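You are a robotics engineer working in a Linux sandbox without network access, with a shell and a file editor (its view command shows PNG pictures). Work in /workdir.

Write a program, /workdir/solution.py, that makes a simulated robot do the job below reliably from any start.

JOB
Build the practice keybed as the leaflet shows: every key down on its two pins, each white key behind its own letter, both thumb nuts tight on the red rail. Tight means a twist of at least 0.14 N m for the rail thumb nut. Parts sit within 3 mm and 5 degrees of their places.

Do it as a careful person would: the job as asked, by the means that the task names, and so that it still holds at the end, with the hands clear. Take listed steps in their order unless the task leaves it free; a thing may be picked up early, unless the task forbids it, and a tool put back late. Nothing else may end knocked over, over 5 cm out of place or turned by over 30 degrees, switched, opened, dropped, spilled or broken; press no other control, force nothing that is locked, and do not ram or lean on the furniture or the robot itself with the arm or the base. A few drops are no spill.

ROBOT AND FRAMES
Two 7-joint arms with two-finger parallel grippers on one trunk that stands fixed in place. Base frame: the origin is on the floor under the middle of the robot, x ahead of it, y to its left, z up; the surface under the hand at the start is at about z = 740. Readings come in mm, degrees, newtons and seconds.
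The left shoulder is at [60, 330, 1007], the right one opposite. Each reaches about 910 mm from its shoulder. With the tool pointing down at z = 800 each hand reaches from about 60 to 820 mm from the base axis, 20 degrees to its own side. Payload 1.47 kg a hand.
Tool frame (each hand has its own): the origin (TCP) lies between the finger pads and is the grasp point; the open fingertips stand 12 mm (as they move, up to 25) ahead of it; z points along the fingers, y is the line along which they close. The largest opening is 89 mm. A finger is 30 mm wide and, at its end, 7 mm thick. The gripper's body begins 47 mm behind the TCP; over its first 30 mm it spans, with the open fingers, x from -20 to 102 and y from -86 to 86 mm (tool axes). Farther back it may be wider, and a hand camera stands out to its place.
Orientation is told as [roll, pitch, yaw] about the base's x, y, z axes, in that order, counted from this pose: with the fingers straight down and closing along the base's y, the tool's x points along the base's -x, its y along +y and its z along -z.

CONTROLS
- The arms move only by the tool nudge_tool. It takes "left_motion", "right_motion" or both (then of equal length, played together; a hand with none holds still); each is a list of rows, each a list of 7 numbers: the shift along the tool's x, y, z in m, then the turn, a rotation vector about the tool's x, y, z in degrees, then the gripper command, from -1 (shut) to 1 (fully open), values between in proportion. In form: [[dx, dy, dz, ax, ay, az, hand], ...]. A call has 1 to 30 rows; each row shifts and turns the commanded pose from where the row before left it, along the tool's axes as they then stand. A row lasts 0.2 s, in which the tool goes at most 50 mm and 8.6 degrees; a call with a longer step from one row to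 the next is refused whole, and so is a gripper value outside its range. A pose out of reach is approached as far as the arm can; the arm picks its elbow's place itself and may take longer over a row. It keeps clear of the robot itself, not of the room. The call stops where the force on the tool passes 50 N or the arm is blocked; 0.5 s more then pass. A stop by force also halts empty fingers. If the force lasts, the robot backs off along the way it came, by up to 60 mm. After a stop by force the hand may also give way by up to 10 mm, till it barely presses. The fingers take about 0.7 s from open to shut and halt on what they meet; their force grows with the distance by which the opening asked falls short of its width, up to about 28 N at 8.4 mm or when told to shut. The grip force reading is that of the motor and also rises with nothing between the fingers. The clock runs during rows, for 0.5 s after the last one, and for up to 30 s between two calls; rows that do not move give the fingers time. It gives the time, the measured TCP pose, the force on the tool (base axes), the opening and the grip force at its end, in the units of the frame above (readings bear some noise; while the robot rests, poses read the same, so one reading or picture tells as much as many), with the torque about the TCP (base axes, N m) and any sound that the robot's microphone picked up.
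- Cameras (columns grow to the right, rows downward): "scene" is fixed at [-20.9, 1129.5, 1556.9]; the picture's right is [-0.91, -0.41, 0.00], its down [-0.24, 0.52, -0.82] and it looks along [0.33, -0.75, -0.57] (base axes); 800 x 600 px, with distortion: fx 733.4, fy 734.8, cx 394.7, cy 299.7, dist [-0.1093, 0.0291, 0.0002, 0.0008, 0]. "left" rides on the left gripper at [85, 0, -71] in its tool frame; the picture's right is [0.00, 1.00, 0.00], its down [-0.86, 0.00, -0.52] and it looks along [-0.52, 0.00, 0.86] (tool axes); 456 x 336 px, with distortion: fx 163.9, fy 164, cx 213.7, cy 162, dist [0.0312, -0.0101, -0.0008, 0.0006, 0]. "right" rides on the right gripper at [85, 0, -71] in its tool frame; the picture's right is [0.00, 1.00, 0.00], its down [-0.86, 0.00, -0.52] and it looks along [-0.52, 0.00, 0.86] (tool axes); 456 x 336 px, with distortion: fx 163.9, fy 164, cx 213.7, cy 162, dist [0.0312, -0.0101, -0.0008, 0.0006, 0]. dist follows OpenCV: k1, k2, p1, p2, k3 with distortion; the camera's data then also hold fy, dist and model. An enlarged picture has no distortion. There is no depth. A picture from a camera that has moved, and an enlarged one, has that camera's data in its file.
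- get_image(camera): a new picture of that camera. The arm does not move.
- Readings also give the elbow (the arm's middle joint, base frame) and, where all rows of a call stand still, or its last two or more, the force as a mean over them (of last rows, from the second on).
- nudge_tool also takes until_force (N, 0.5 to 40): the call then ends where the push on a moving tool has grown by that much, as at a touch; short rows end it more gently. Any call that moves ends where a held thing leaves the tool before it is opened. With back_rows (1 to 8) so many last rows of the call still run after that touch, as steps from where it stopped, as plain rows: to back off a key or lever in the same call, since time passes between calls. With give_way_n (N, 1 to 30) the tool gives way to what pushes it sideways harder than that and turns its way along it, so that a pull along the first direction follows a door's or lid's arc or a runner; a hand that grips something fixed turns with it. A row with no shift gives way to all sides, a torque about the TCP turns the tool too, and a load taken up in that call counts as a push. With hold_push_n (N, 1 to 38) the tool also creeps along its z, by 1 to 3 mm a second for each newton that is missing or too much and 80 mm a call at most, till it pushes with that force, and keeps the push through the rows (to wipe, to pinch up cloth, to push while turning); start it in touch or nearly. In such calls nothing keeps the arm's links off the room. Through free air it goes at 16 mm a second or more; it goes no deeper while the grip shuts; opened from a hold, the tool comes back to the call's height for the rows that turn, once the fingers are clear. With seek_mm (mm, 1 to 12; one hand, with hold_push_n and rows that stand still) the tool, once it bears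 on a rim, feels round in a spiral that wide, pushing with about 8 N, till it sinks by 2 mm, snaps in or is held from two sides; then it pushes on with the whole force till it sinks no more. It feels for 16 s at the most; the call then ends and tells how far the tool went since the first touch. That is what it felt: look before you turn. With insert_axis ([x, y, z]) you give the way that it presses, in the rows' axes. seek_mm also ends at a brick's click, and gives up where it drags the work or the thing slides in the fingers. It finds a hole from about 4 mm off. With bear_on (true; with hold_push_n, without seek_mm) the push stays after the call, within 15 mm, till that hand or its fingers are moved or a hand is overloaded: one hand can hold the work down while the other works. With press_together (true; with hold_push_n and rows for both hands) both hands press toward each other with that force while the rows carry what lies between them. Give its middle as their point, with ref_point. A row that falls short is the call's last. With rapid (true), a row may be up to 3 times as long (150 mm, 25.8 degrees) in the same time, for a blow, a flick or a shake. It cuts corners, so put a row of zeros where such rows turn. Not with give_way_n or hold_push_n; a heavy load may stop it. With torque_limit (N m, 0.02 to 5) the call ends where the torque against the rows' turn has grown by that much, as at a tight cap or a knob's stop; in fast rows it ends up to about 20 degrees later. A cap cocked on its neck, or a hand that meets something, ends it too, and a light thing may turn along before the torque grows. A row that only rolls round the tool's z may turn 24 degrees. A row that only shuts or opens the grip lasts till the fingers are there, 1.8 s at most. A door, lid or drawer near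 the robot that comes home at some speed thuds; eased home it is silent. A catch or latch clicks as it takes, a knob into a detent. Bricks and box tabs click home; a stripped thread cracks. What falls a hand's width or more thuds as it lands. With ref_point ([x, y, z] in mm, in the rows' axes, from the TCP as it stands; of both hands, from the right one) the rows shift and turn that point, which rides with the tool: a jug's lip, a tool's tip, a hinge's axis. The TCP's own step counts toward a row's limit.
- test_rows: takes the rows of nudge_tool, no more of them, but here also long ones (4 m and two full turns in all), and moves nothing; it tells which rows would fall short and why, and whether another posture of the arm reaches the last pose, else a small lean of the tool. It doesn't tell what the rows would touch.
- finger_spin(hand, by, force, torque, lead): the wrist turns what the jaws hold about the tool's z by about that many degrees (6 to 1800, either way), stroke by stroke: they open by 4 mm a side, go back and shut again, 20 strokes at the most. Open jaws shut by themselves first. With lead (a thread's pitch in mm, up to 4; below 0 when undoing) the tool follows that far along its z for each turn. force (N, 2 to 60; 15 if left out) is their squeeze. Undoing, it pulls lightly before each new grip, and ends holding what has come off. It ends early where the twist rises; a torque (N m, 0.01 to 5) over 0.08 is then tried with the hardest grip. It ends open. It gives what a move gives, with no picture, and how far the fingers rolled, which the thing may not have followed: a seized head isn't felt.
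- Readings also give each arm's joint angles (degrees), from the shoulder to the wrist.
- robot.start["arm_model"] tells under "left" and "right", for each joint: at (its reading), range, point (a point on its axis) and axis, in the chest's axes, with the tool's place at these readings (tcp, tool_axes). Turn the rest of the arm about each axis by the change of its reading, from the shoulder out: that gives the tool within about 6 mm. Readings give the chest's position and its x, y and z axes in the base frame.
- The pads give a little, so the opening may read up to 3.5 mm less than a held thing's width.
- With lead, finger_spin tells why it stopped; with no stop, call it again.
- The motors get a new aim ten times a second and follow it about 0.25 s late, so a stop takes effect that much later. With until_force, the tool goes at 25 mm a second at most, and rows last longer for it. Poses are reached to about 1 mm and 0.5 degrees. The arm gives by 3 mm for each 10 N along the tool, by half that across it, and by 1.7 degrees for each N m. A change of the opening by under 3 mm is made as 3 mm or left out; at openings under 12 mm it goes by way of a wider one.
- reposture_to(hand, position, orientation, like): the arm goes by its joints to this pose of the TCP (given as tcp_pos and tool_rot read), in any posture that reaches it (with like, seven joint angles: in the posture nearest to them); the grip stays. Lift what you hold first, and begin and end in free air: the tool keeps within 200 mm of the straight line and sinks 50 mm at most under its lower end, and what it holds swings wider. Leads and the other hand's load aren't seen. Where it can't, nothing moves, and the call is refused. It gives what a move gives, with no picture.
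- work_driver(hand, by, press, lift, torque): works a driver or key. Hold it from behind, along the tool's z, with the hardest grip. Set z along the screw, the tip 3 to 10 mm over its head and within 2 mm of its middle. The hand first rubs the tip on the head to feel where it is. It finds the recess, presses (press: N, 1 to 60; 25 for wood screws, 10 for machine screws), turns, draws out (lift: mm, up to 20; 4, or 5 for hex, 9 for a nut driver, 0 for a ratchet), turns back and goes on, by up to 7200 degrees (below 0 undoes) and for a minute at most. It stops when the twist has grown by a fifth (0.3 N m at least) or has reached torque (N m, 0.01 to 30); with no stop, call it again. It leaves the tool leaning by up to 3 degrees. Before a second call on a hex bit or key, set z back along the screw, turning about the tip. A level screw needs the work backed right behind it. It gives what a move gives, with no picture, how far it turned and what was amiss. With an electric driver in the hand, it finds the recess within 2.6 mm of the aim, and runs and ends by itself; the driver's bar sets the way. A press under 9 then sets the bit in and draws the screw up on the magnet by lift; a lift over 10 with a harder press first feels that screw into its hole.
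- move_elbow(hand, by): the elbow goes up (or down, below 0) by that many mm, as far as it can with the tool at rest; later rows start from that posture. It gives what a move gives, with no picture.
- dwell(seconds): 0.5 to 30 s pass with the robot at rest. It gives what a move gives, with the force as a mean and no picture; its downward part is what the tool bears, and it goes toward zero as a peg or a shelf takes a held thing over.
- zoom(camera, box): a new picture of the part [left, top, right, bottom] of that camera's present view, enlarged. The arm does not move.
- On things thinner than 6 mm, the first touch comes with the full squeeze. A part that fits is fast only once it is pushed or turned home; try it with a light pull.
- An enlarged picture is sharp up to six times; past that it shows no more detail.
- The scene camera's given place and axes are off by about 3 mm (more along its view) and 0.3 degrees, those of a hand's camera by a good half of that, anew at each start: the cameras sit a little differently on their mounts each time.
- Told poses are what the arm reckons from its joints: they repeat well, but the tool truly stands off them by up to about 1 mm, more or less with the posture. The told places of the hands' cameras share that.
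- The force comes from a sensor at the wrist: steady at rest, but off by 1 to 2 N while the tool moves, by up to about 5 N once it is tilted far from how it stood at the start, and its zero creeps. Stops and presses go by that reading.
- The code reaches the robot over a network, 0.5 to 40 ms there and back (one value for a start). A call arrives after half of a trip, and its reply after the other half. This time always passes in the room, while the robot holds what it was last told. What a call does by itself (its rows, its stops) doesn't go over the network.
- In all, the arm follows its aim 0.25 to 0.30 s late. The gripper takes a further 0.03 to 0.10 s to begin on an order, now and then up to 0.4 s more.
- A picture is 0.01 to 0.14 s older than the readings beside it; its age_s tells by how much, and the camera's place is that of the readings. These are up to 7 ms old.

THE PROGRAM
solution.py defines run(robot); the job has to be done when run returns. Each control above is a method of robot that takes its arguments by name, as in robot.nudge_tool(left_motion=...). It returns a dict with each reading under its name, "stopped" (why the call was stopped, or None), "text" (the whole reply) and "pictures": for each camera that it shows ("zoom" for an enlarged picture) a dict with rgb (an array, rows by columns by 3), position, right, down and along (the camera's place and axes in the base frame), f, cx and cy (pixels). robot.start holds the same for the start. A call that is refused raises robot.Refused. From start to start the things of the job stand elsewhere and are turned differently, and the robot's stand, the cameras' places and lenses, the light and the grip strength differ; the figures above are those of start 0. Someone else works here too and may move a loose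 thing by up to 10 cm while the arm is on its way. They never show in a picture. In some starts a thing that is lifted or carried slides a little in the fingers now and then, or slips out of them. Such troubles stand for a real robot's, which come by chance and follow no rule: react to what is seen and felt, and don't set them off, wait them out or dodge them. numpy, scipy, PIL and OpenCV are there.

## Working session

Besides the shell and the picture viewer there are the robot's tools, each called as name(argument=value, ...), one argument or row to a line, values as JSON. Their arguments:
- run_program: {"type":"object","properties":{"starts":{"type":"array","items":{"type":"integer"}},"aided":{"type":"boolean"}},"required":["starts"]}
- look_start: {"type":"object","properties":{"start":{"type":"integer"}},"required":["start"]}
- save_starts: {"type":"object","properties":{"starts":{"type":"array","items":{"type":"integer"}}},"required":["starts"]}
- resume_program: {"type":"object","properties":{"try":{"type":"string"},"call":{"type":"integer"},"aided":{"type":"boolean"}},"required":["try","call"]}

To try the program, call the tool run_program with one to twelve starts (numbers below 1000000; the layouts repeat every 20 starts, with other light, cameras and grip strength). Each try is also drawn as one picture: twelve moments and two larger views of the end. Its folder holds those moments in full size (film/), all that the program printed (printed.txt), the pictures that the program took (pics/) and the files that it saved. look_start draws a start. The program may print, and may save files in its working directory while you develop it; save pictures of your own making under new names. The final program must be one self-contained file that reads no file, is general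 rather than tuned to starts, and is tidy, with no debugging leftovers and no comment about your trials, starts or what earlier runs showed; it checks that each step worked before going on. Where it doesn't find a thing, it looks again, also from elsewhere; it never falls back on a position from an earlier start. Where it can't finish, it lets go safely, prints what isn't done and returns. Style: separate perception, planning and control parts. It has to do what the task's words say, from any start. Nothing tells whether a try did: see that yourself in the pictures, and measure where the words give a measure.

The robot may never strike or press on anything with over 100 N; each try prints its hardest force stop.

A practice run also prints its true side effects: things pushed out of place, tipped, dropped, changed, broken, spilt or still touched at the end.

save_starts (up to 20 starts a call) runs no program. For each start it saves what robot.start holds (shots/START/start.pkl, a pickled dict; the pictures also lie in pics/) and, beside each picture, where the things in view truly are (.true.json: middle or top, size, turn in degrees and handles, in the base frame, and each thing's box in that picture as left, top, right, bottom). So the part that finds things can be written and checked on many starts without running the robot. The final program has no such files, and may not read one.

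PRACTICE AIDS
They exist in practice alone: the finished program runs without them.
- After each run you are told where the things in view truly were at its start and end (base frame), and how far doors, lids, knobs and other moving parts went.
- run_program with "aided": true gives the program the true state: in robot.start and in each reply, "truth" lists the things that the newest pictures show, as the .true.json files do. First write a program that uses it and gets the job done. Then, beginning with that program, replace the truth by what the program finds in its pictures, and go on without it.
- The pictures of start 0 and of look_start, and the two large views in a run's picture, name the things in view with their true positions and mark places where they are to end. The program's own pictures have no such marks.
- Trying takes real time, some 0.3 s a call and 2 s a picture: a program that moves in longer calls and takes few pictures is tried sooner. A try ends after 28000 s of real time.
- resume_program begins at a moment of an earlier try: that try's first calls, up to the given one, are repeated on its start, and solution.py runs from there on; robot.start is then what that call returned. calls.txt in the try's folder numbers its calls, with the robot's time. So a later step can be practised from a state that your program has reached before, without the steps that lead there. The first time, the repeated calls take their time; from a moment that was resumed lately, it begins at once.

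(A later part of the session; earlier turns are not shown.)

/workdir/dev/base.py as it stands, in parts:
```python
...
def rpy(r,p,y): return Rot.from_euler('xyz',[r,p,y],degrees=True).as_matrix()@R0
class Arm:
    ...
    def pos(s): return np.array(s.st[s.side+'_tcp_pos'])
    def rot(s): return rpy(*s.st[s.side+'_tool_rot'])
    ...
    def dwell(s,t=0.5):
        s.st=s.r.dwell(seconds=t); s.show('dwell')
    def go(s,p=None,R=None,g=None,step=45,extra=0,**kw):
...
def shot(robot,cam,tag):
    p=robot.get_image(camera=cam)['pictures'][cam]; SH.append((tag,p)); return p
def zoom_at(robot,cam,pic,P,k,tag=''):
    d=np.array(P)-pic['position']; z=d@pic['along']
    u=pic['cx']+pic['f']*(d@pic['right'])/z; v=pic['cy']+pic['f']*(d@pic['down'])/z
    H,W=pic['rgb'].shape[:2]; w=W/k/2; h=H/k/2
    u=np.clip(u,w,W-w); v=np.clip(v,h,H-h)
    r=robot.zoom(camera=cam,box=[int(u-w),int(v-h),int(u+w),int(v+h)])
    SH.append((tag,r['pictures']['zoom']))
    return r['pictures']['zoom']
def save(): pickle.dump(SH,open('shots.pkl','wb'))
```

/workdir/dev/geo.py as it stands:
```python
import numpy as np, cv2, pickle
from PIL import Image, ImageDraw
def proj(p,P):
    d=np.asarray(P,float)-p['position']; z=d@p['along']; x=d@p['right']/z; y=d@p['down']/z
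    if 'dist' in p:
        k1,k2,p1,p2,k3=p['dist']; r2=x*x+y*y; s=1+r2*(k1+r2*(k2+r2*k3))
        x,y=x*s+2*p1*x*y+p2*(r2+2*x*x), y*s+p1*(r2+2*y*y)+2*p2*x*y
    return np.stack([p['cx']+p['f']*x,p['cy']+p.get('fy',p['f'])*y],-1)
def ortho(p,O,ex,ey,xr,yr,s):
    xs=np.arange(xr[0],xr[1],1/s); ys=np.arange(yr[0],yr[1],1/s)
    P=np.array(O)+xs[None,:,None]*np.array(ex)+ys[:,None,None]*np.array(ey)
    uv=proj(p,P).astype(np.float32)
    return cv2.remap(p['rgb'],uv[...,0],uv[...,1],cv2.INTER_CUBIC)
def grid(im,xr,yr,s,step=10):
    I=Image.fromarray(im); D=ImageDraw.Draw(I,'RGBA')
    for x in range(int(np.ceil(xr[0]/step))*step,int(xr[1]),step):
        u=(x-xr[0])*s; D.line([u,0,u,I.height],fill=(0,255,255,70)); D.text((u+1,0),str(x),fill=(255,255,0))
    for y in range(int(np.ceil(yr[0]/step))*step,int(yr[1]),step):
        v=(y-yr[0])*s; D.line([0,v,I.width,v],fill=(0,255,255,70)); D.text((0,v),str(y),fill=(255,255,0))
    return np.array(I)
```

View /tmp/a.png

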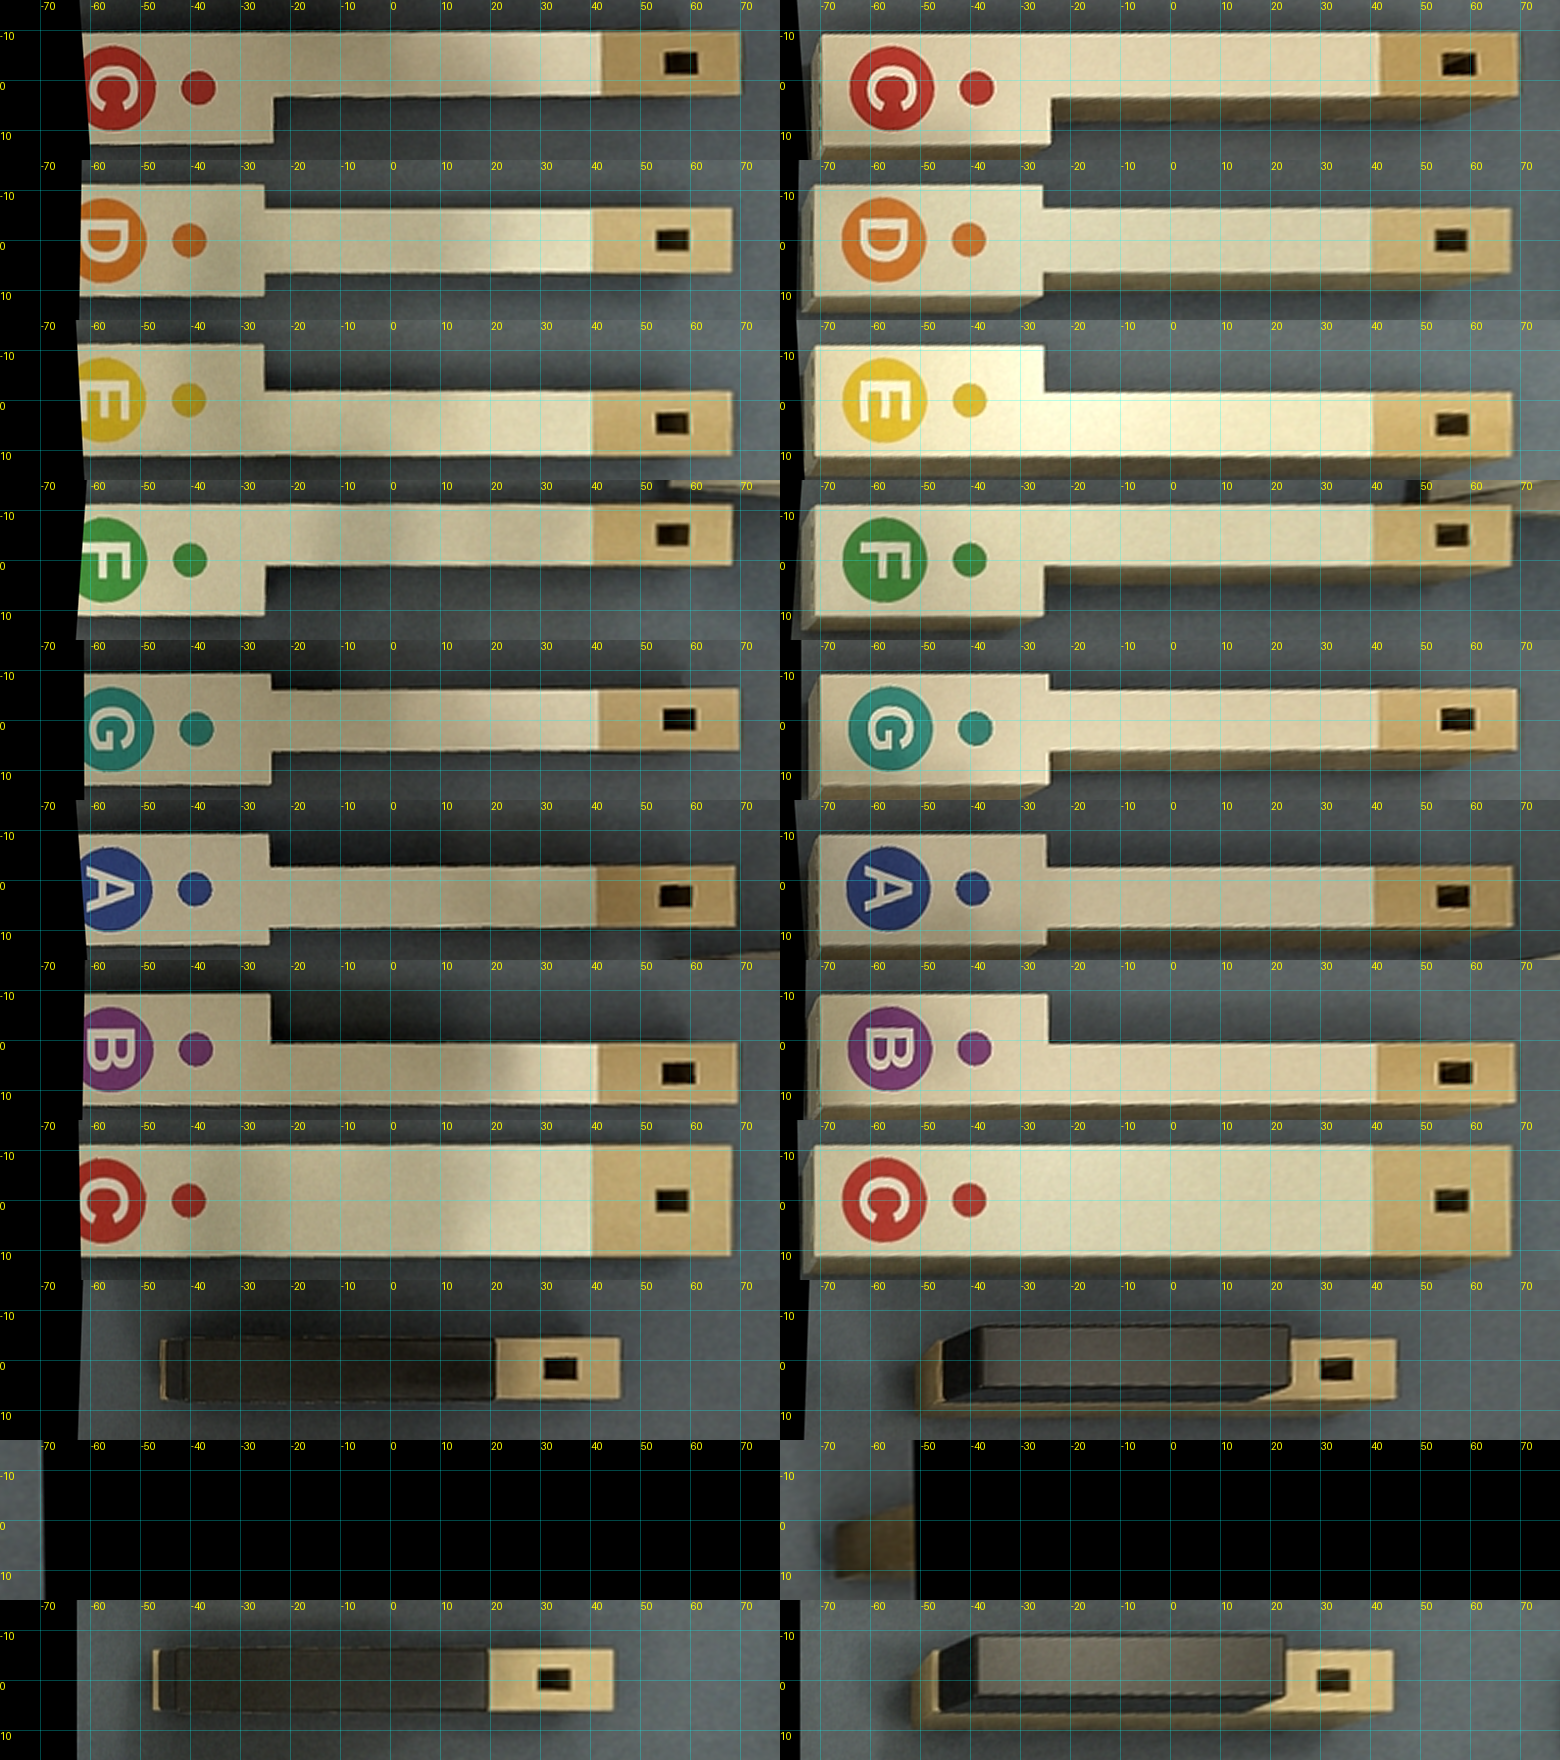

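```bash
cd /workdir; cat > /tmp/a.py <<'EOF'
import sys,json; sys.path.insert(0,'dev')
from geo import *
S=pickle.load(open('runs/004_start0/shots.pkl','rb'))
D=dict(S)
def mos(tag,z,xr,yr,s,O=(413,75)):
    im=None
    for t,p in S:
        if t in tag:
            o=ortho(p,[O[0],O[1],z],[0,-1,0],[-1,0,0],xr,yr,s)
            m=cv2.erode((o.sum(2)>0).astype(np.uint8),np.ones((5,5)))>0
            if im is None: im=o
            im[m]=o[m]
    return grid(im,xr,yr,s)
Image.fromarray(mos(['frame0'],770,(-130,130),(-125,95),6)).save('/tmp/a.png')
Image.fromarray(np.vstack([mos(['frame3','rail3'],764,(-130,130),(20,160),6),mos(['frame4','rail4'],764,(-130,130),(20,160),6)])).save('/tmp/b.png')
EOF
python3 /tmp/a.py
```

```text
(no output)
```

View /tmp/a.png

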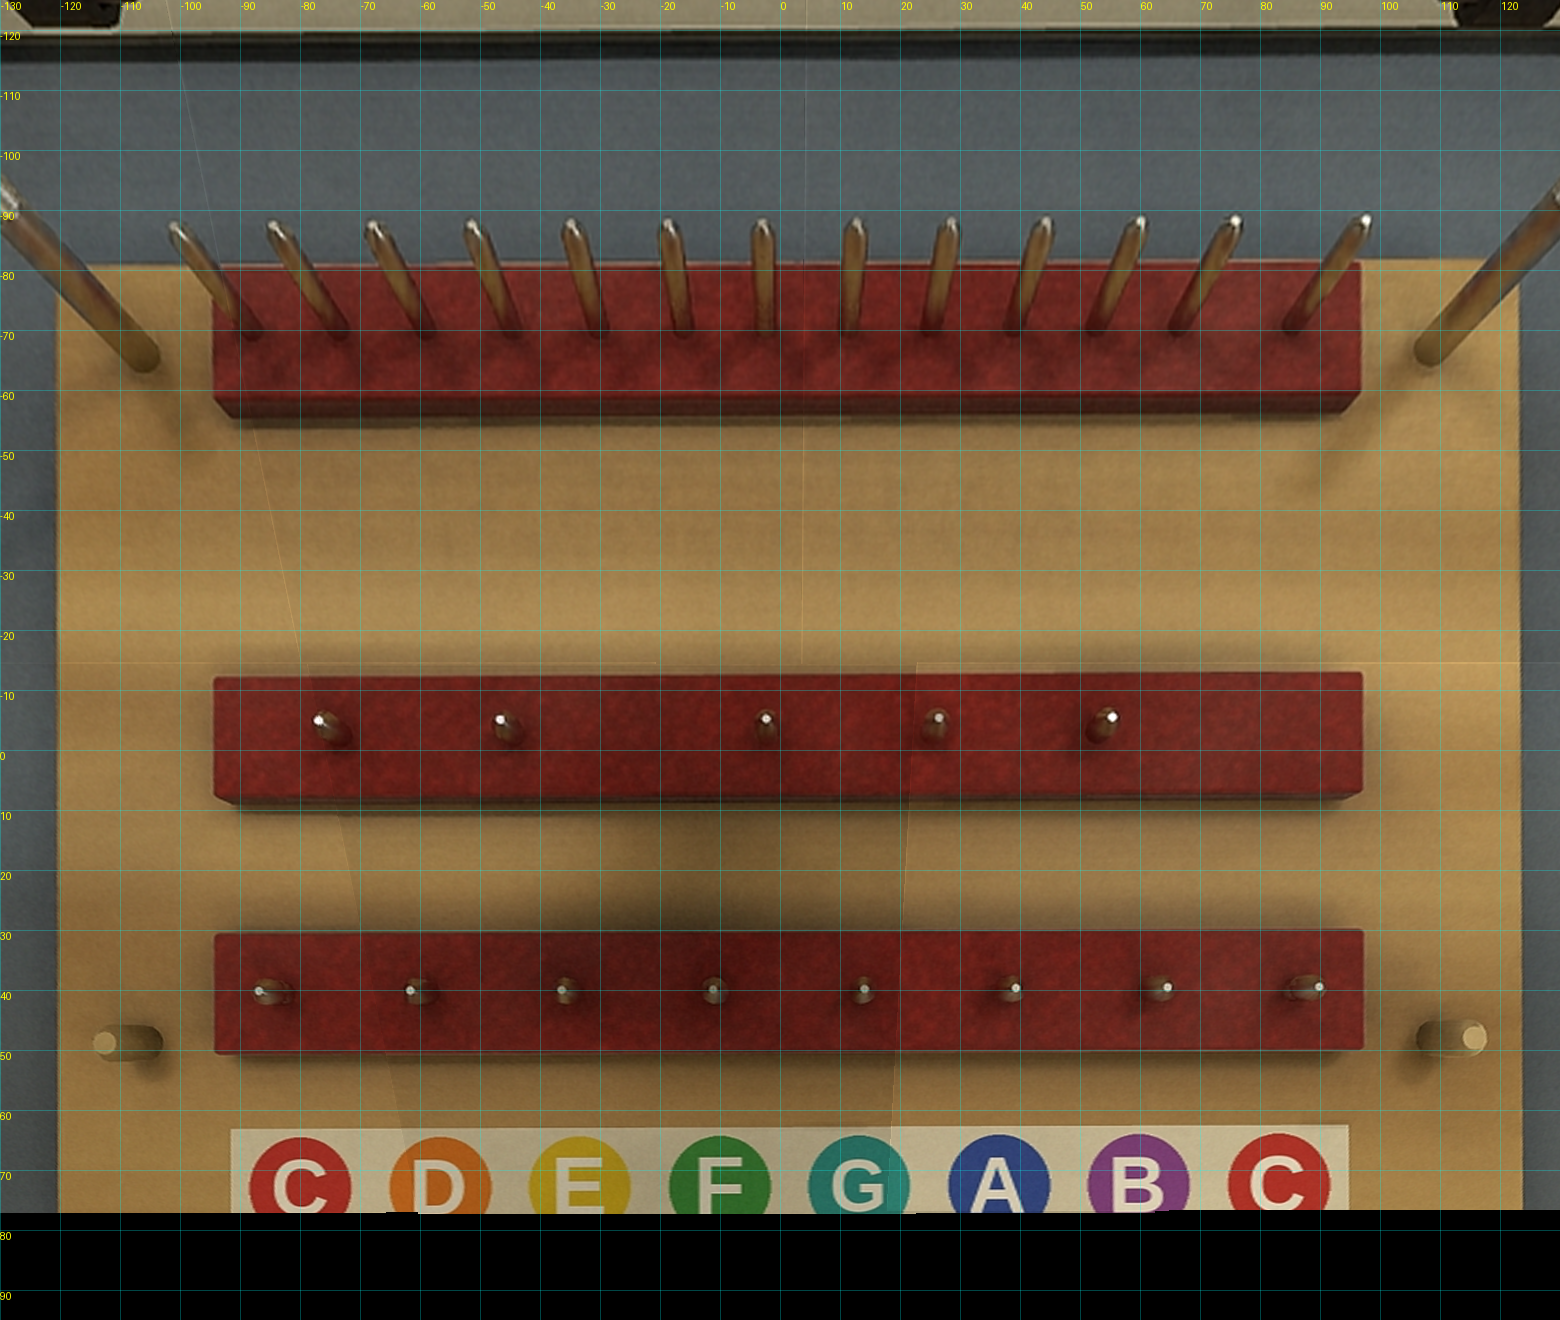

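View /tmp/b.png

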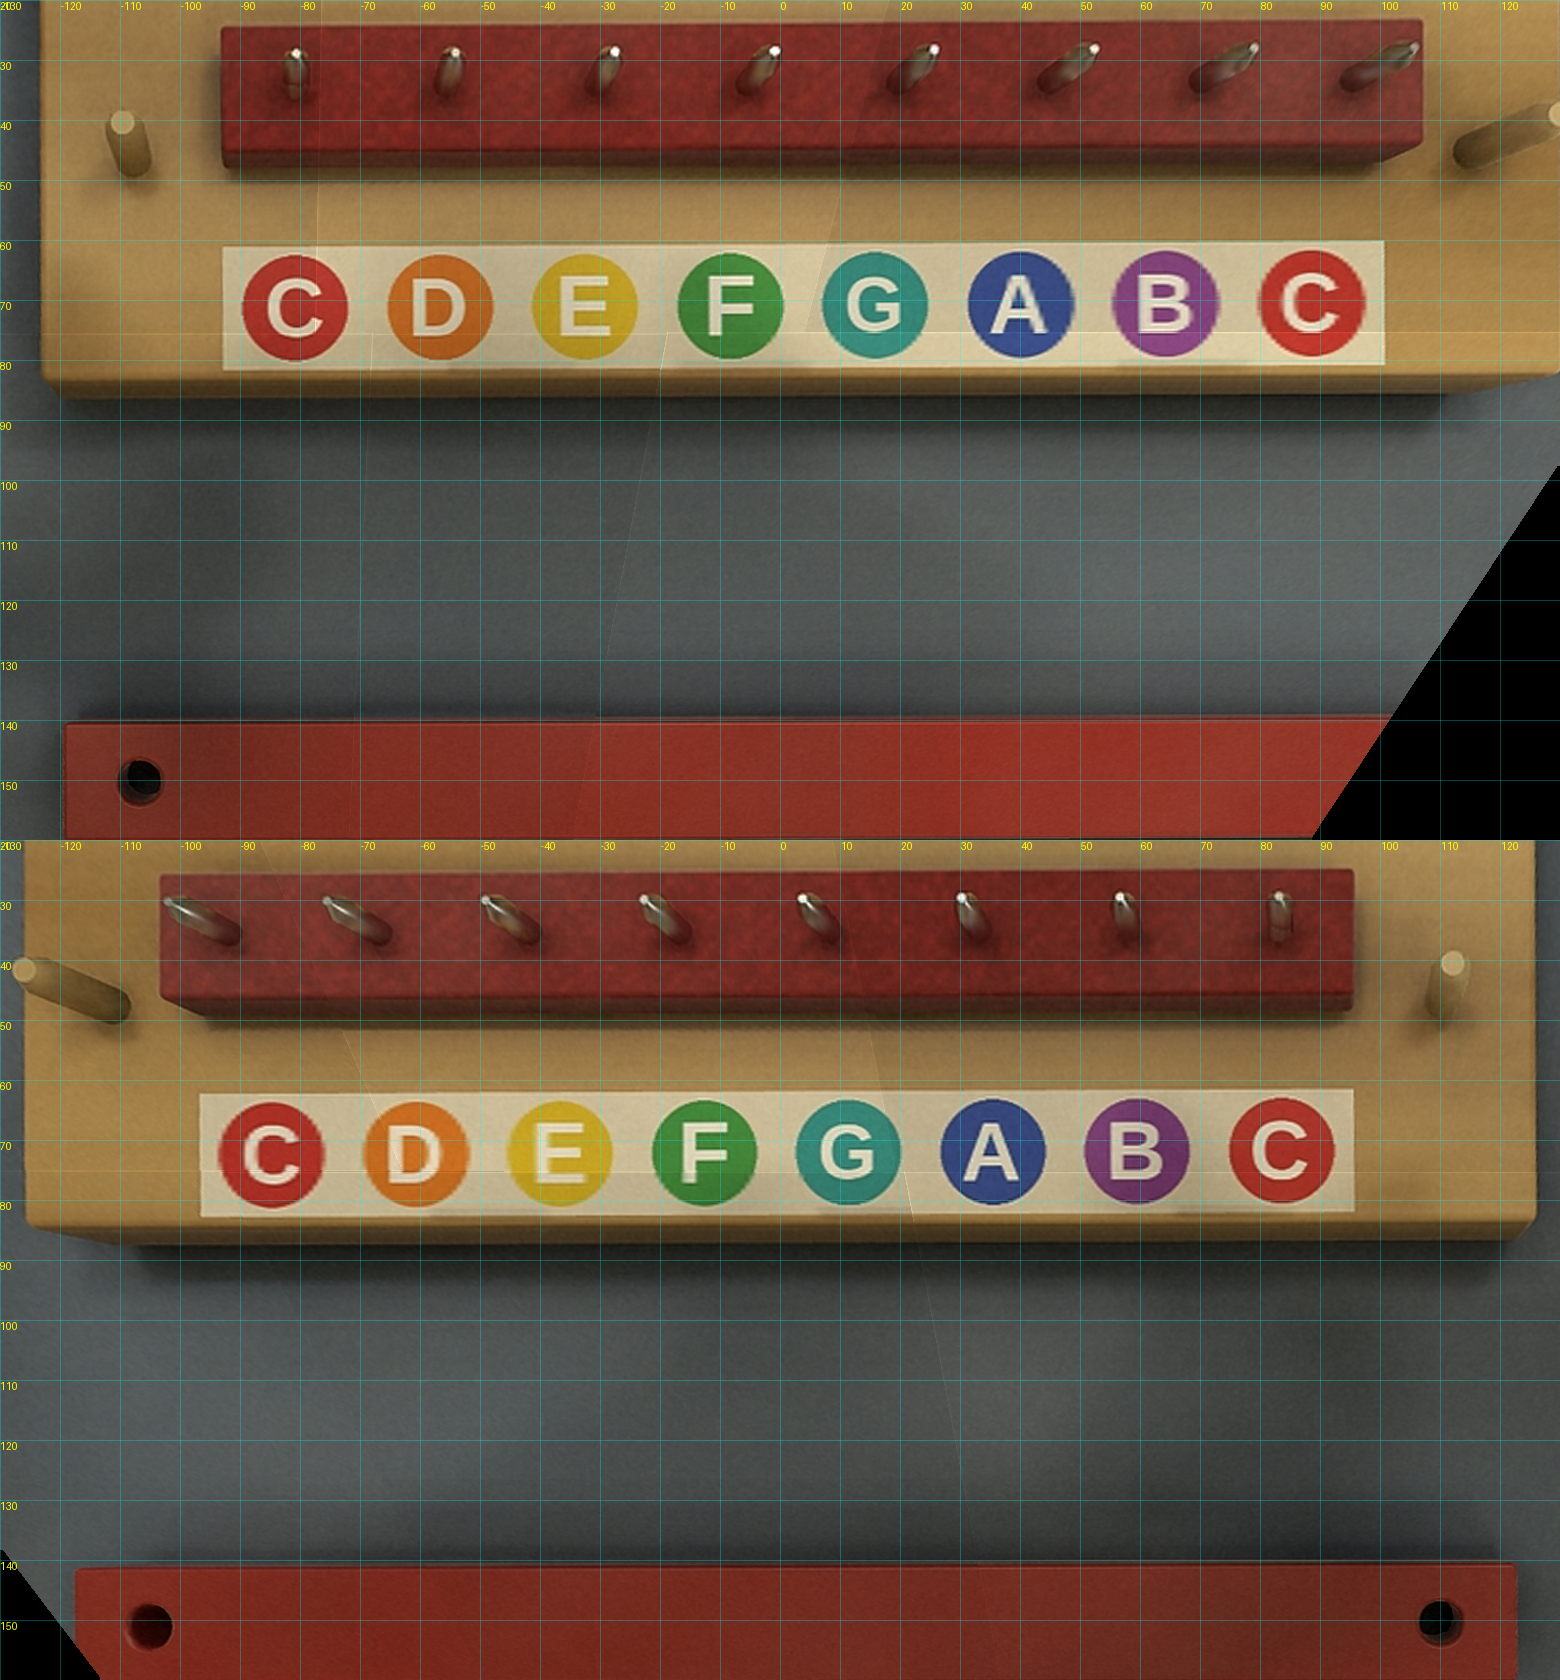

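```bash
cd /workdir; cat dev/base.py > solution.py; cat >> solution.py <<'EOF'
def run(robot):
    L=Arm(robot,'left',robot.start); R=Arm(robot,'right',robot.start)
    sc=robot.start['pictures']['scene']
    poses={}
    def sshot(tag,k=4):
        zoom_at(robot,'scene',sc,L.pos()+L.rot()@[20,0,-40],k,tag); poses[tag]=(L.pos(),L.rot(),L.st['left_gripper_width'])
    L.go([420,480,1080],rpy(0,0,0),extra=2)
    d=sc['position']-L.pos(); az=np.degrees(np.arctan2(d[1],d[0])); print(az)
    L.go(None,rpy(0,0,az-90)); 
    L.go(None,Rot.from_rotvec(np.array([np.cos(np.radians(az-90)),np.sin(np.radians(az-90)),0])*25,degrees=True).as_matrix()@L.cR,extra=2)
    sshot('side_open'); L.go(g=-0.7,extra=5); sshot('side_13')
    L.go(None,Rot.from_rotvec(np.array([np.cos(np.radians(az-90)),np.sin(np.radians(az-90)),0])*25,degrees=True).as_matrix()@rpy(0,0,az),extra=2)
    for g in (1,0.5,0,-0.4,-0.7,-1):
        L.go(g=g,extra=5); sshot('front_%g'%g); shot(robot,'left','own_%g'%g); poses['own_%g'%g]=poses['front_%g'%g]
    L.go([420,480,1000],rpy(0,0,0))
    # touch down on the mat with several openings
    for g in (-1,-0.7,-0.4):
        L.go([400,277,790],rpy(0,0,0) if g<0 else None,g=-1); L.go([397,335,790],g=-1); L.go([397,420,790],g=g,extra=3)
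        L.go([397,420,765],step=2,until_force=3); L.dwell(); print(L.st['text'])
        L.go(L.cp+[0,0,10],extra=2); L.go([397,420,830])
    # key G
    L.go([320,249,830],g=-0.3,extra=3); L.go([320,249,786],extra=2); L.go(g=-1); L.go(extra=2)
    pic=shot(robot,'left','held0'); L.go([320,249,850],extra=2); pic=shot(robot,'left','held1'); poses['held1']=(L.pos(),L.rot(),0)
    for x in (-60,0,50): zoom_at(robot,'left',pic,[310+x,249,834],3,'heldz%d'%x)
    L.go([420,480,1080],rpy(0,0,0))
    L.go(None,rpy(70,0,0)); L.go(None,rpy(110,0,20),extra=2); sshot('under',6)
    L.go(None,rpy(0,0,0)); L.go([320,249,850]); L.go([320,249,780],step=3,until_force=3); L.go(g=-0.3); L.go([320,249,850])
    # a sharp
    L.go([310,361,850]); L.go([305,361,796],extra=2); L.go(g=-1); L.go([305,361,860],extra=2)
    pic=shot(robot,'left','sheld1'); poses['sheld1']=(L.pos(),L.rot(),0)
    for x in (-30,30): zoom_at(robot,'left',pic,[310+x,361,834],3,'sheldz%d'%x)
    L.go([420,480,1080],rpy(0,0,0))
    L.go(None,rpy(70,0,0)); L.go(None,rpy(110,0,20),extra=2); sshot('sunder',6)
    L.go(None,rpy(25,0,20),extra=2); sshot('sside',6)
    save(); pickle.dump(poses,open('poses.pkl','wb'))
EOF
```

```text
(no output)
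```

run_program(
  starts=[0],
  aided=true,
)

```text
start 0: the program ran to its end; ended at 102 s after 79 calls; force stops 0; side effects: kb sharp1 is still touched; picture: runs/005_start0/film.png
truly, at the start (base frame, mm): key frame middle [413.0, 75.0, 788.0], turned -90.0 degrees; low c piano key middle [310.0, 305.0, 761.0], turned -94.0 degrees; d piano key middle [310.0, -267.0, 761.0], turned -89.0 degrees; e piano key middle [310.0, -99.0, 761.0], turned -93.0 degrees; f piano key middle [483.0, -155.0, 761.0], turned -86.0 degrees; g piano key middle [310.0, 249.0, 761.0], turned -90.0 degrees; a piano key middle [483.0, 305.0, 761.0], turned -94.0 degrees; b piano key middle [310.0, 417.0, 761.0], turned -89.0 degrees; high c piano key middle [310.0, -211.0, 761.0], turned -91.0 degrees; sharp piano key middle [483.0, 249.0, 766.0], turned -89.0 degrees; sharp piano key middle [310.0, 361.0, 766.0], turned -88.0 degrees; sharp piano key middle [483.0, 361.0, 766.0], turned -91.0 degrees; sharp piano key middle [310.0, -155.0, 766.0], turned -90.0 degrees; sharp piano key middle [483.0, -99.0, 766.0], turned -89.0 degrees; cheek block middle [489.0, 452.0, 769.0], turned 92.0 degrees; cheek block middle [450.0, -309.0, 769.0], turned -3.0 degrees
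truly, at the end (base frame, mm): key frame middle [413.0, 75.0, 788.0], turned -90.0 degrees; low c piano key middle [310.0, 305.0, 761.0], turned -94.0 degrees; d piano key middle [310.0, -267.0, 761.0], turned -89.0 degrees; e piano key middle [310.0, -99.0, 761.0], turned -93.0 degrees; f piano key middle [483.0, -155.0, 761.0], turned -86.0 degrees; g piano key middle [310.0, 248.0, 761.0], turned -90.0 degrees; a piano key middle [484.0, 318.0, 761.0], turned -109.0 degrees; b piano key middle [310.0, 417.0, 761.0], turned -89.0 degrees; high c piano key middle [310.0, -211.0, 761.0], turned -91.0 degrees; sharp piano key middle [483.0, 249.0, 766.0], turned -89.0 degrees; sharp piano key middle [420.0, 496.0, 1050.0], turned -70.0 degrees; sharp piano key middle [483.0, 361.0, 766.0], turned -91.0 degrees; sharp piano key middle [310.0, -155.0, 766.0], turned -90.0 degrees; sharp piano key middle [483.0, -99.0, 766.0], turned -89.0 degrees; cheek block middle [489.0, 452.0, 769.0], turned 92.0 degrees; cheek block middle [450.0, -309.0, 769.0], turned -3.0 degrees
1, 0.1, -0.6] T [-0.02, -0.02, 0.0] w 12.4 27.7 t 64.5
left go [ 420.  480. 1080.] -> [ 420.2  478.8 1080.9] [0.1, 0.0, -0.1] None F [0.4, 0.0, -0.7] T [0.01, 0.04, -0.01] w 12.4 28.2 t 66.9
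left go [ 420.  480. 1080.] -> [ 419.9  478.7 1080.4] [70.4, 0.0, -0.1] None F [0.9, 0.1, 0.5] T [-0.1, 0.04, 0.12] w 12.4 28.1 t 69.3
left go [ 420.  480. 1080.] -> [ 420.2  478.9 1080.3] [110.3, 0.0, 19.7] None F [0.0, 0.4, 3.0] T [-0.39, -0.17, 0.0] w 12.4 28.1 t 71.5
left go [ 420.  480. 1080.] -> [ 419.9  478.8 1080.5] [0.1, 0.1, -0.2] None F [0.2, 0.0, -0.3] T [0.0, 0.02, 0.0] w 12.0 28.2 t 75.1
left go [320. 249. 850.] -> [318.9 248.3 849.4] [0.1, 0.1, -0.2] None F [0.1, 0.0, -0.6] T [0.01, 0.0, 0.0] w 12.4 27.9 t 77.4
left go [320. 249. 780.] -> [319.2 248.7 786. ] [0.2, 0.1, -0.2] stopped in row 24 (left hand): the force on the tool changed by as much as was asked; the commanded pose now lies on the row's line, as far along as the tool got F [0.1, 0.2, 0.0] T [-0.03, 0.04, 0.0] w 12.4 28.1 t 82.7
    ["stopped in row 24 (left hand): the force on the tool changed by as much as was asked; the commanded pose now lies on the row's line, as far along as the tool got"]
left go [319.2 248.7 786. ] -> [319.2 248.7 786. ] [0.2, 0.1, -0.2] None F [0.3, 0.1, -0.4] T [-0.01, 0.04, 0.0] w 31.3 0.1 t 83.9
left go [320. 249. 850.] -> [320.4 248.9 850. ] [0.1, 0.0, -0.2] None F [0.2, -0.1, -0.6] T [0.01, 0.03, 0.0] w 31.3 0.0 t 84.9
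left go [310. 361. 850.] -> [310.8 360.5 850.6] [0.2, 0.1, -0.2] None F [0.2, -0.1, -0.3] T [0.01, 0.03, 0.0] w 31.3 0.0 t 86.8
left go [305. 361. 796.] -> [304.8 360.7 796.5] [0.2, 0.1, -0.2] None F [0.1, 0.2, -0.3] T [-0.03, 0.01, 0.0] w 31.3 0.0 t 88.2
left go [305. 361. 796.] -> [304.9 360.6 796.6] [0.2, 0.1, -0.2] None F [-0.5, 0.2, 2.9] T [-0.03, 0.04, -0.01] w 12.4 27.9 t 90.2
left go [305. 361. 860.] -> [304.4 360.7 859.4] [0.2, 0.1, -0.2] None F [0.2, 0.0, -0.6] T [-0.01, 0.03, 0.0] w 12.4 27.8 t 91.6
left go [ 420.  480. 1080.] -> [ 419.4  479.8 1079.4] [0.1, 0.0, 0.2] None F [0.4, 0.1, -0.6] T [-0.02, 0.05, 0.0] w 12.4 28.0 t 93.7
left go [ 420.  480. 1080.] -> [ 419.7  480.2 1079.5] [70.3, -0.1, 0.4] None F [0.9, 0.1, 0.7] T [-0.1, 0.04, 0.12] w 12.4 27.9 t 96.1
left go [ 420.  480. 1080.] -> [ 419.5  479.9 1079.4] [110.0, -0.1, 19.9] None F [-0.1, 0.7, 2.6] T [-0.32, -0.15, 0.01] w 12.4 27.8 t 98.2
left go [ 420.  480. 1080.] -> [ 419.3  480.7 1079.4] [24.8, -0.1, 20.1] None F [0.3, 0.1, -0.5] T [0.01, 0.06, 0.02] w 12.4 27.9 t 101.5
```

```bash
cd /workdir; grep -E "^left (go|dwell)|^    " runs/005_start0/printed.txt | head -50| cut -c1-260
cat > /tmp/a.py <<'EOF'
import sys,json; sys.path.insert(0,'dev')
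from geo import *
S=pickle.load(open('runs/005_start0/shots.pkl','rb')); PO=pickle.load(open('runs/005_start0/poses.pkl','rb'))
D=dict(S); s=3.5
out=[]
for k in ['front_1','front_0','front_-0.4','front_-0.7']:
    p,R,w=PO[k]; xr=(-110,110); yr=(-130,40)
    out.append(grid(ortho(D[k],p-R[:,0]*15,R[:,1],R[:,2],xr,yr,s),xr,yr,s))
for k in ['side_open','side_13']:
    p,R,w=PO[k]; xr=(-60,160); yr=(-130,40)
    out.append(grid(ortho(D[k],p,R[:,0],R[:,2],xr,yr,s),xr,yr,s))
Image.fromarray(np.vstack([np.hstack(out[i:i+2]) for i in(0,2,4)])).save('/tmp/a.png')
ims=[cv2.resize(D[k]['rgb'],(456,336)) for k in ['own_1','own_0','own_-0.7','held1','heldz-60','heldz0','heldz50','sheld1','sheldz-30','under','sunder','sside']]
Image.fromarray(np.vstack([np.hstack(ims[i:i+3]) for i in range(0,12,3)])).save('/tmp/b.png')
EOF
python3 /tmp/a.py
```

```text
left go [ 420.  480. 1080.] -> [ 420.1  480.1 1080.5] [-0.2, 0.0, 0.1] None F [0.0, 0.0, 0.0] T [0.0, 0.0, 0.0] w 88.8 0.1 t 2.8
left go [ 420.  480. 1080.] -> [ 420.3  480.2 1080.5] [0.0, 0.1, 34.4] None F [0.0, 0.1, 0.0] T [-0.01, -0.01, 0.0] w 88.8 0.1 t 4.4
left go [ 420.  480. 1080.] -> [ 420.7  479.9 1080.8] [25.1, 0.1, 34.1] None F [0.0, 0.1, 0.2] T [-0.02, 0.0, 0.0] w 88.8 0.1 t 6.2
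left go [ 420.  480. 1080.] -> [ 420.6  480.  1080.7] [25.1, 0.1, 34.1] None F [0.1, 0.2, 0.3] T [-0.04, 0.01, 0.02] w 13.6 0.1 t 8.7
left go [ 420.  480. 1080.] -> [ 420.3  480.1 1080.3] [-0.2, -24.9, 124.2] None F [0.2, 0.2, 0.1] T [-0.03, 0.02, 0.02] w 13.6 0.0 t 12.1
left go [ 420.  480. 1080.] -> [ 420.3  480.1 1080.3] [-0.2, -24.9, 124.2] None F [0.2, 0.2, -0.2] T [-0.02, 0.03, 0.02] w 88.8 0.1 t 14.5
left go [ 420.  480. 1080.] -> [ 420.3  480.1 1080.3] [-0.2, -24.9, 124.2] None F [0.1, 0.4, -0.1] T [-0.04, 0.01, 0.02] w 66.7 0.1 t 16.6
left go [ 420.  480. 1080.] -> [ 420.3  480.1 1080.3] [-0.2, -24.9, 124.2] None F [0.3, 0.2, -0.2] T [-0.01, 0.04, 0.02] w 44.9 0.1 t 18.7
left go [ 420.  480. 1080.] -> [ 420.3  480.1 1080.3] [-0.2, -24.9, 124.2] None F [0.2, 0.1, 0.0] T [-0.01, 0.02, 0.01] w 26.9 0.0 t 20.8
left go [ 420.  480. 1080.] -> [ 420.3  480.1 1080.3] [-0.2, -24.9, 124.2] None F [0.0, 0.1, -0.2] T [0.0, 0.0, 0.01] w 12.9 0.1 t 22.9
left go [ 420.  480. 1080.] -> [ 420.3  480.1 1080.3] [-0.2, -24.9, 124.2] None F [0.3, 0.4, -0.2] T [-0.04, 0.05, 0.03] w 0.0 22.8 t 25.0
left go [ 420.  480. 1000.] -> [420.7 480.3 999.7] [0.1, 0.0, 0.0] None F [0.3, 0.2, -0.5] T [-0.02, 0.04, 0.0] w 0.0 22.3 t 28.9
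left go [400. 277. 790.] -> [400.2 277.5 790. ] [0.2, 0.1, 0.1] None F [0.3, 0.3, -0.3] T [-0.04, 0.03, 0.0] w 0.0 22.8 t 31.0
left go [397. 335. 790.] -> [397.6 334.6 790.5] [0.0, 0.0, 0.0] None F [0.2, 0.0, -0.4] T [0.0, 0.03, 0.0] w 0.0 22.6 t 32.0
left go [397. 420. 790.] -> [397.1 419.7 790.7] [0.1, 0.0, 0.1] None F [0.4, -0.2, -0.3] T [0.02, 0.04, 0.0] w 0.0 22.2 t 33.6
left go [397. 420. 765.] -> [397.7 420.  776.4] [0.1, 0.0, 0.1] stopped in row 10 (left hand): the force on the tool changed by as much as was asked; the commanded pose now lies on the row's line, as far along as the tool got F [0.1, 0.2, -0.2] T [-0.03, 0.0, 
    ["stopped in row 10 (left hand): the force on the tool changed by as much as was asked; the commanded pose now lies on the row's line, as far along as the tool got"]
left dwell [397.7 420.  776.4] -> [397.7 419.9 776.4] [0.1, 0.0, 0.1] None F [0.1, 0.2, -0.2] T [-0.01, 0.0, 0.0] w 0.0 22.8 t 37.1
left go [397.7 420.  786.4] -> [397.4 419.7 786.5] [0.1, 0.0, 0.1] None F [0.3, 0.1, -0.6] T [-0.01, 0.04, 0.0] w 0.0 22.7 t 38.2
left go [397. 420. 830.] -> [396.7 420.1 829.5] [0.1, -0.1, 0.1] None F [-0.1, 0.3, -0.6] T [-0.04, -0.01, 0.0] w 0.0 22.6 t 39.0
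left go [400. 277. 790.] -> [399.7 276.4 790.1] [0.3, 0.1, 0.2] None F [0.1, 0.1, 0.0] T [-0.03, 0.0, 0.01] w 0.0 22.9 t 40.4
left go [397. 335. 790.] -> [396.3 335.  790.1] [0.0, -0.1, 0.1] None F [0.7, 0.0, 0.0] T [-0.03, 0.08, 0.0] w 0.0 22.9 t 41.5
left go [397. 420. 790.] -> [396.8 420.  790.1] [-0.1, -0.1, 0.0] None F [0.2, -0.1, -0.3] T [0.01, 0.02, 0.0] w 12.9 0.0 t 43.1
left go [397. 420. 765.] -> [396.6 420.2 777.1] [-0.1, -0.1, 0.0] stopped in row 9 (left hand): the force on the tool changed by as much as was asked; the commanded pose now lies on the row's line, as far along as the tool got F [0.5, -0.1, -0.1] T [0.01, 0.08
    ["stopped in row 9 (left hand): the force on the tool changed by as much as was asked; the commanded pose now lies on the row's line, as far along as the tool got"]
left dwell [396.6 420.2 777.1] -> [396.6 420.1 777.1] [-0.1, -0.1, 0.0] None F [0.4, 0.1, -0.2] T [0.0, 0.06, 0.0] w 12.9 0.1 t 46.4
left go [396.6 420.2 787.1] -> [396.5 420.4 787. ] [-0.1, -0.1, 0.0] None F [0.2, 0.1, -0.4] T [-0.02, 0.03, 0.0] w 12.9 0.0 t 47.5
left go [397. 420. 830.] -> [397.2 420.2 830.2] [-0.1, -0.3, 0.0] None F [0.4, 0.1, -0.4] T [-0.02, 0.05, 0.01] w 12.9 0.1 t 48.3
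left go [400. 277. 790.] -> [400.1 277.6 789.4] [0.1, -0.1, 0.1] None F [0.4, 0.0, -0.4] T [0.0, 0.04, 0.0] w 0.0 22.5 t 49.7
left go [397. 335. 790.] -> [396.9 335.2 789.7] [-0.2, -0.2, 0.0] None F [0.2, 0.2, -0.1] T [-0.02, 0.03, 0.01] w 0.0 22.5 t 50.7
left go [397. 420. 790.] -> [397.  420.2 790.2] [-0.1, -0.1, 0.0] None F [0.5, 0.0, -0.3] T [-0.01, 0.06, 0.0] w 26.9 0.1 t 52.2
left go [397. 420. 765.] -> [397.6 420.1 777.1] [-0.1, -0.1, 0.0] stopped in row 9 (left hand): the force on the tool changed by as much as was asked; the commanded pose now lies on the row's line, as far along as the tool got F [0.2, 0.1, -0.2] T [-0.02, 0.03
    ["stopped in row 9 (left hand): the force on the tool changed by as much as was asked; the commanded pose now lies on the row's line, as far along as the tool got"]
left dwell [397.6 420.1 777.1] -> [397.5 419.9 777.1] [-0.1, -0.1, 0.0] None F [0.1, 0.0, -0.2] T [-0.01, 0.0, 0.0] w 26.9 0.1 t 55.6
left go [397.6 420.1 787.1] -> [397.2 420.1 786.8] [-0.1, -0.1, 0.0] None F [0.3, 0.3, -0.4] T [-0.05, 0.05, 0.0] w 26.9 0.0 t 56.8
left go [397. 420. 830.] -> [396.2 419.8 830.5] [-0.1, -0.3, 0.0] None F [0.2, 0.1, -0.7] T [-0.02, 0.02, -0.01] w 26.9 0.0 t 57.6
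left go [320. 249. 830.] -> [319.3 249.4 830.1] [-0.1, -0.2, 0.0] None F [0.5, 0.2, -0.2] T [-0.03, 0.07, -0.01] w 30.8 0.2 t 59.7
left go [320. 249. 786.] -> [318.8 249.1 786. ] [0.1, 0.0, 0.1] None F [0.3, 0.1, -0.2] T [-0.02, 0.03, 0.0] w 30.8 0.1 t 60.9
left go [320. 249. 786.] -> [318.7 249.1 786. ] [0.1, 0.0, 0.0] None F [0.1, 0.1, -0.1] T [-0.01, 0.02, -0.01] w 12.4 28.0 t 61.9
left go [320. 249. 786.] -> [318.7 249.1 786. ] [0.1, 0.0, 0.0] None F [0.1, -0.1, -0.2] T [0.01, 0.03, 0.0] w 12.4 27.9 t 63.1
left go [320. 249. 850.] -> [319.6 248.8 850.1] [0.1, 0.0, 0.0] None F [-0.1, 0.1, -0.6] T [-0.02, -0.02, 0.0] w 12.4 27.7 t 64.5
left go [ 420.  480. 1080.] -> [ 420.2  478.8 1080.9] [0.1, 0.0, -0.1] None F [0.4, 0.0, -0.7] T [0.01, 0.04, -0.01] w 12.4 28.2 t 66.9
left go [ 420.  480. 1080.] -> [ 419.9  478.7 1080.4] [70.4, 0.0, -0.1] None F [0.9, 0.1, 0.5] T [-0.1, 0.04, 0.12] w 12.4 28.1 t 69.3
left go [ 420.  480. 1080.] -> [ 420.2  478.9 1080.3] [110.3, 0.0, 19.7] None F [0.0, 0.4, 3.0] T [-0.39, -0.17, 0.0] w 12.4 28.1 t 71.5
left go [ 420.  480. 1080.] -> [ 419.9  478.8 1080.5] [0.1, 0.1, -0.2] None F [0.2, 0.0, -0.3] T [0.0, 0.02, 0.0] w 12.0 28.2 t 75.1
left go [320. 249. 850.] -> [318.9 248.3 849.4] [0.1, 0.1, -0.2] None F [0.1, 0.0, -0.6] T [0.01, 0.0, 0.0] w 12.4 27.9 t 77.4
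left go [320. 249. 780.] -> [319.2 248.7 786. ] [0.2, 0.1, -0.2] stopped in row 24 (left hand): the force on the tool changed by as much as was asked; the commanded pose now lies on the row's line, as far along as the tool got F [0.1, 0.2, 0.0] T [-0.03, 0.04,
    ["stopped in row 24 (left hand): the force on the tool changed by as much as was asked; the commanded pose now lies on the row's line, as far along as the tool got"]
left go [319.2 248.7 786. ] -> [319.2 248.7 786. ] [0.2, 0.1, -0.2] None F [0.3, 0.1, -0.4] T [-0.01, 0.04, 0.0] w 31.3 0.1 t 83.9
left go [320. 249. 850.] -> [320.4 248.9 850. ] [0.1, 0.0, -0.2] None F [0.2, -0.1, -0.6] T [0.01, 0.03, 0.0] w 31.3 0.0 t 84.9
```

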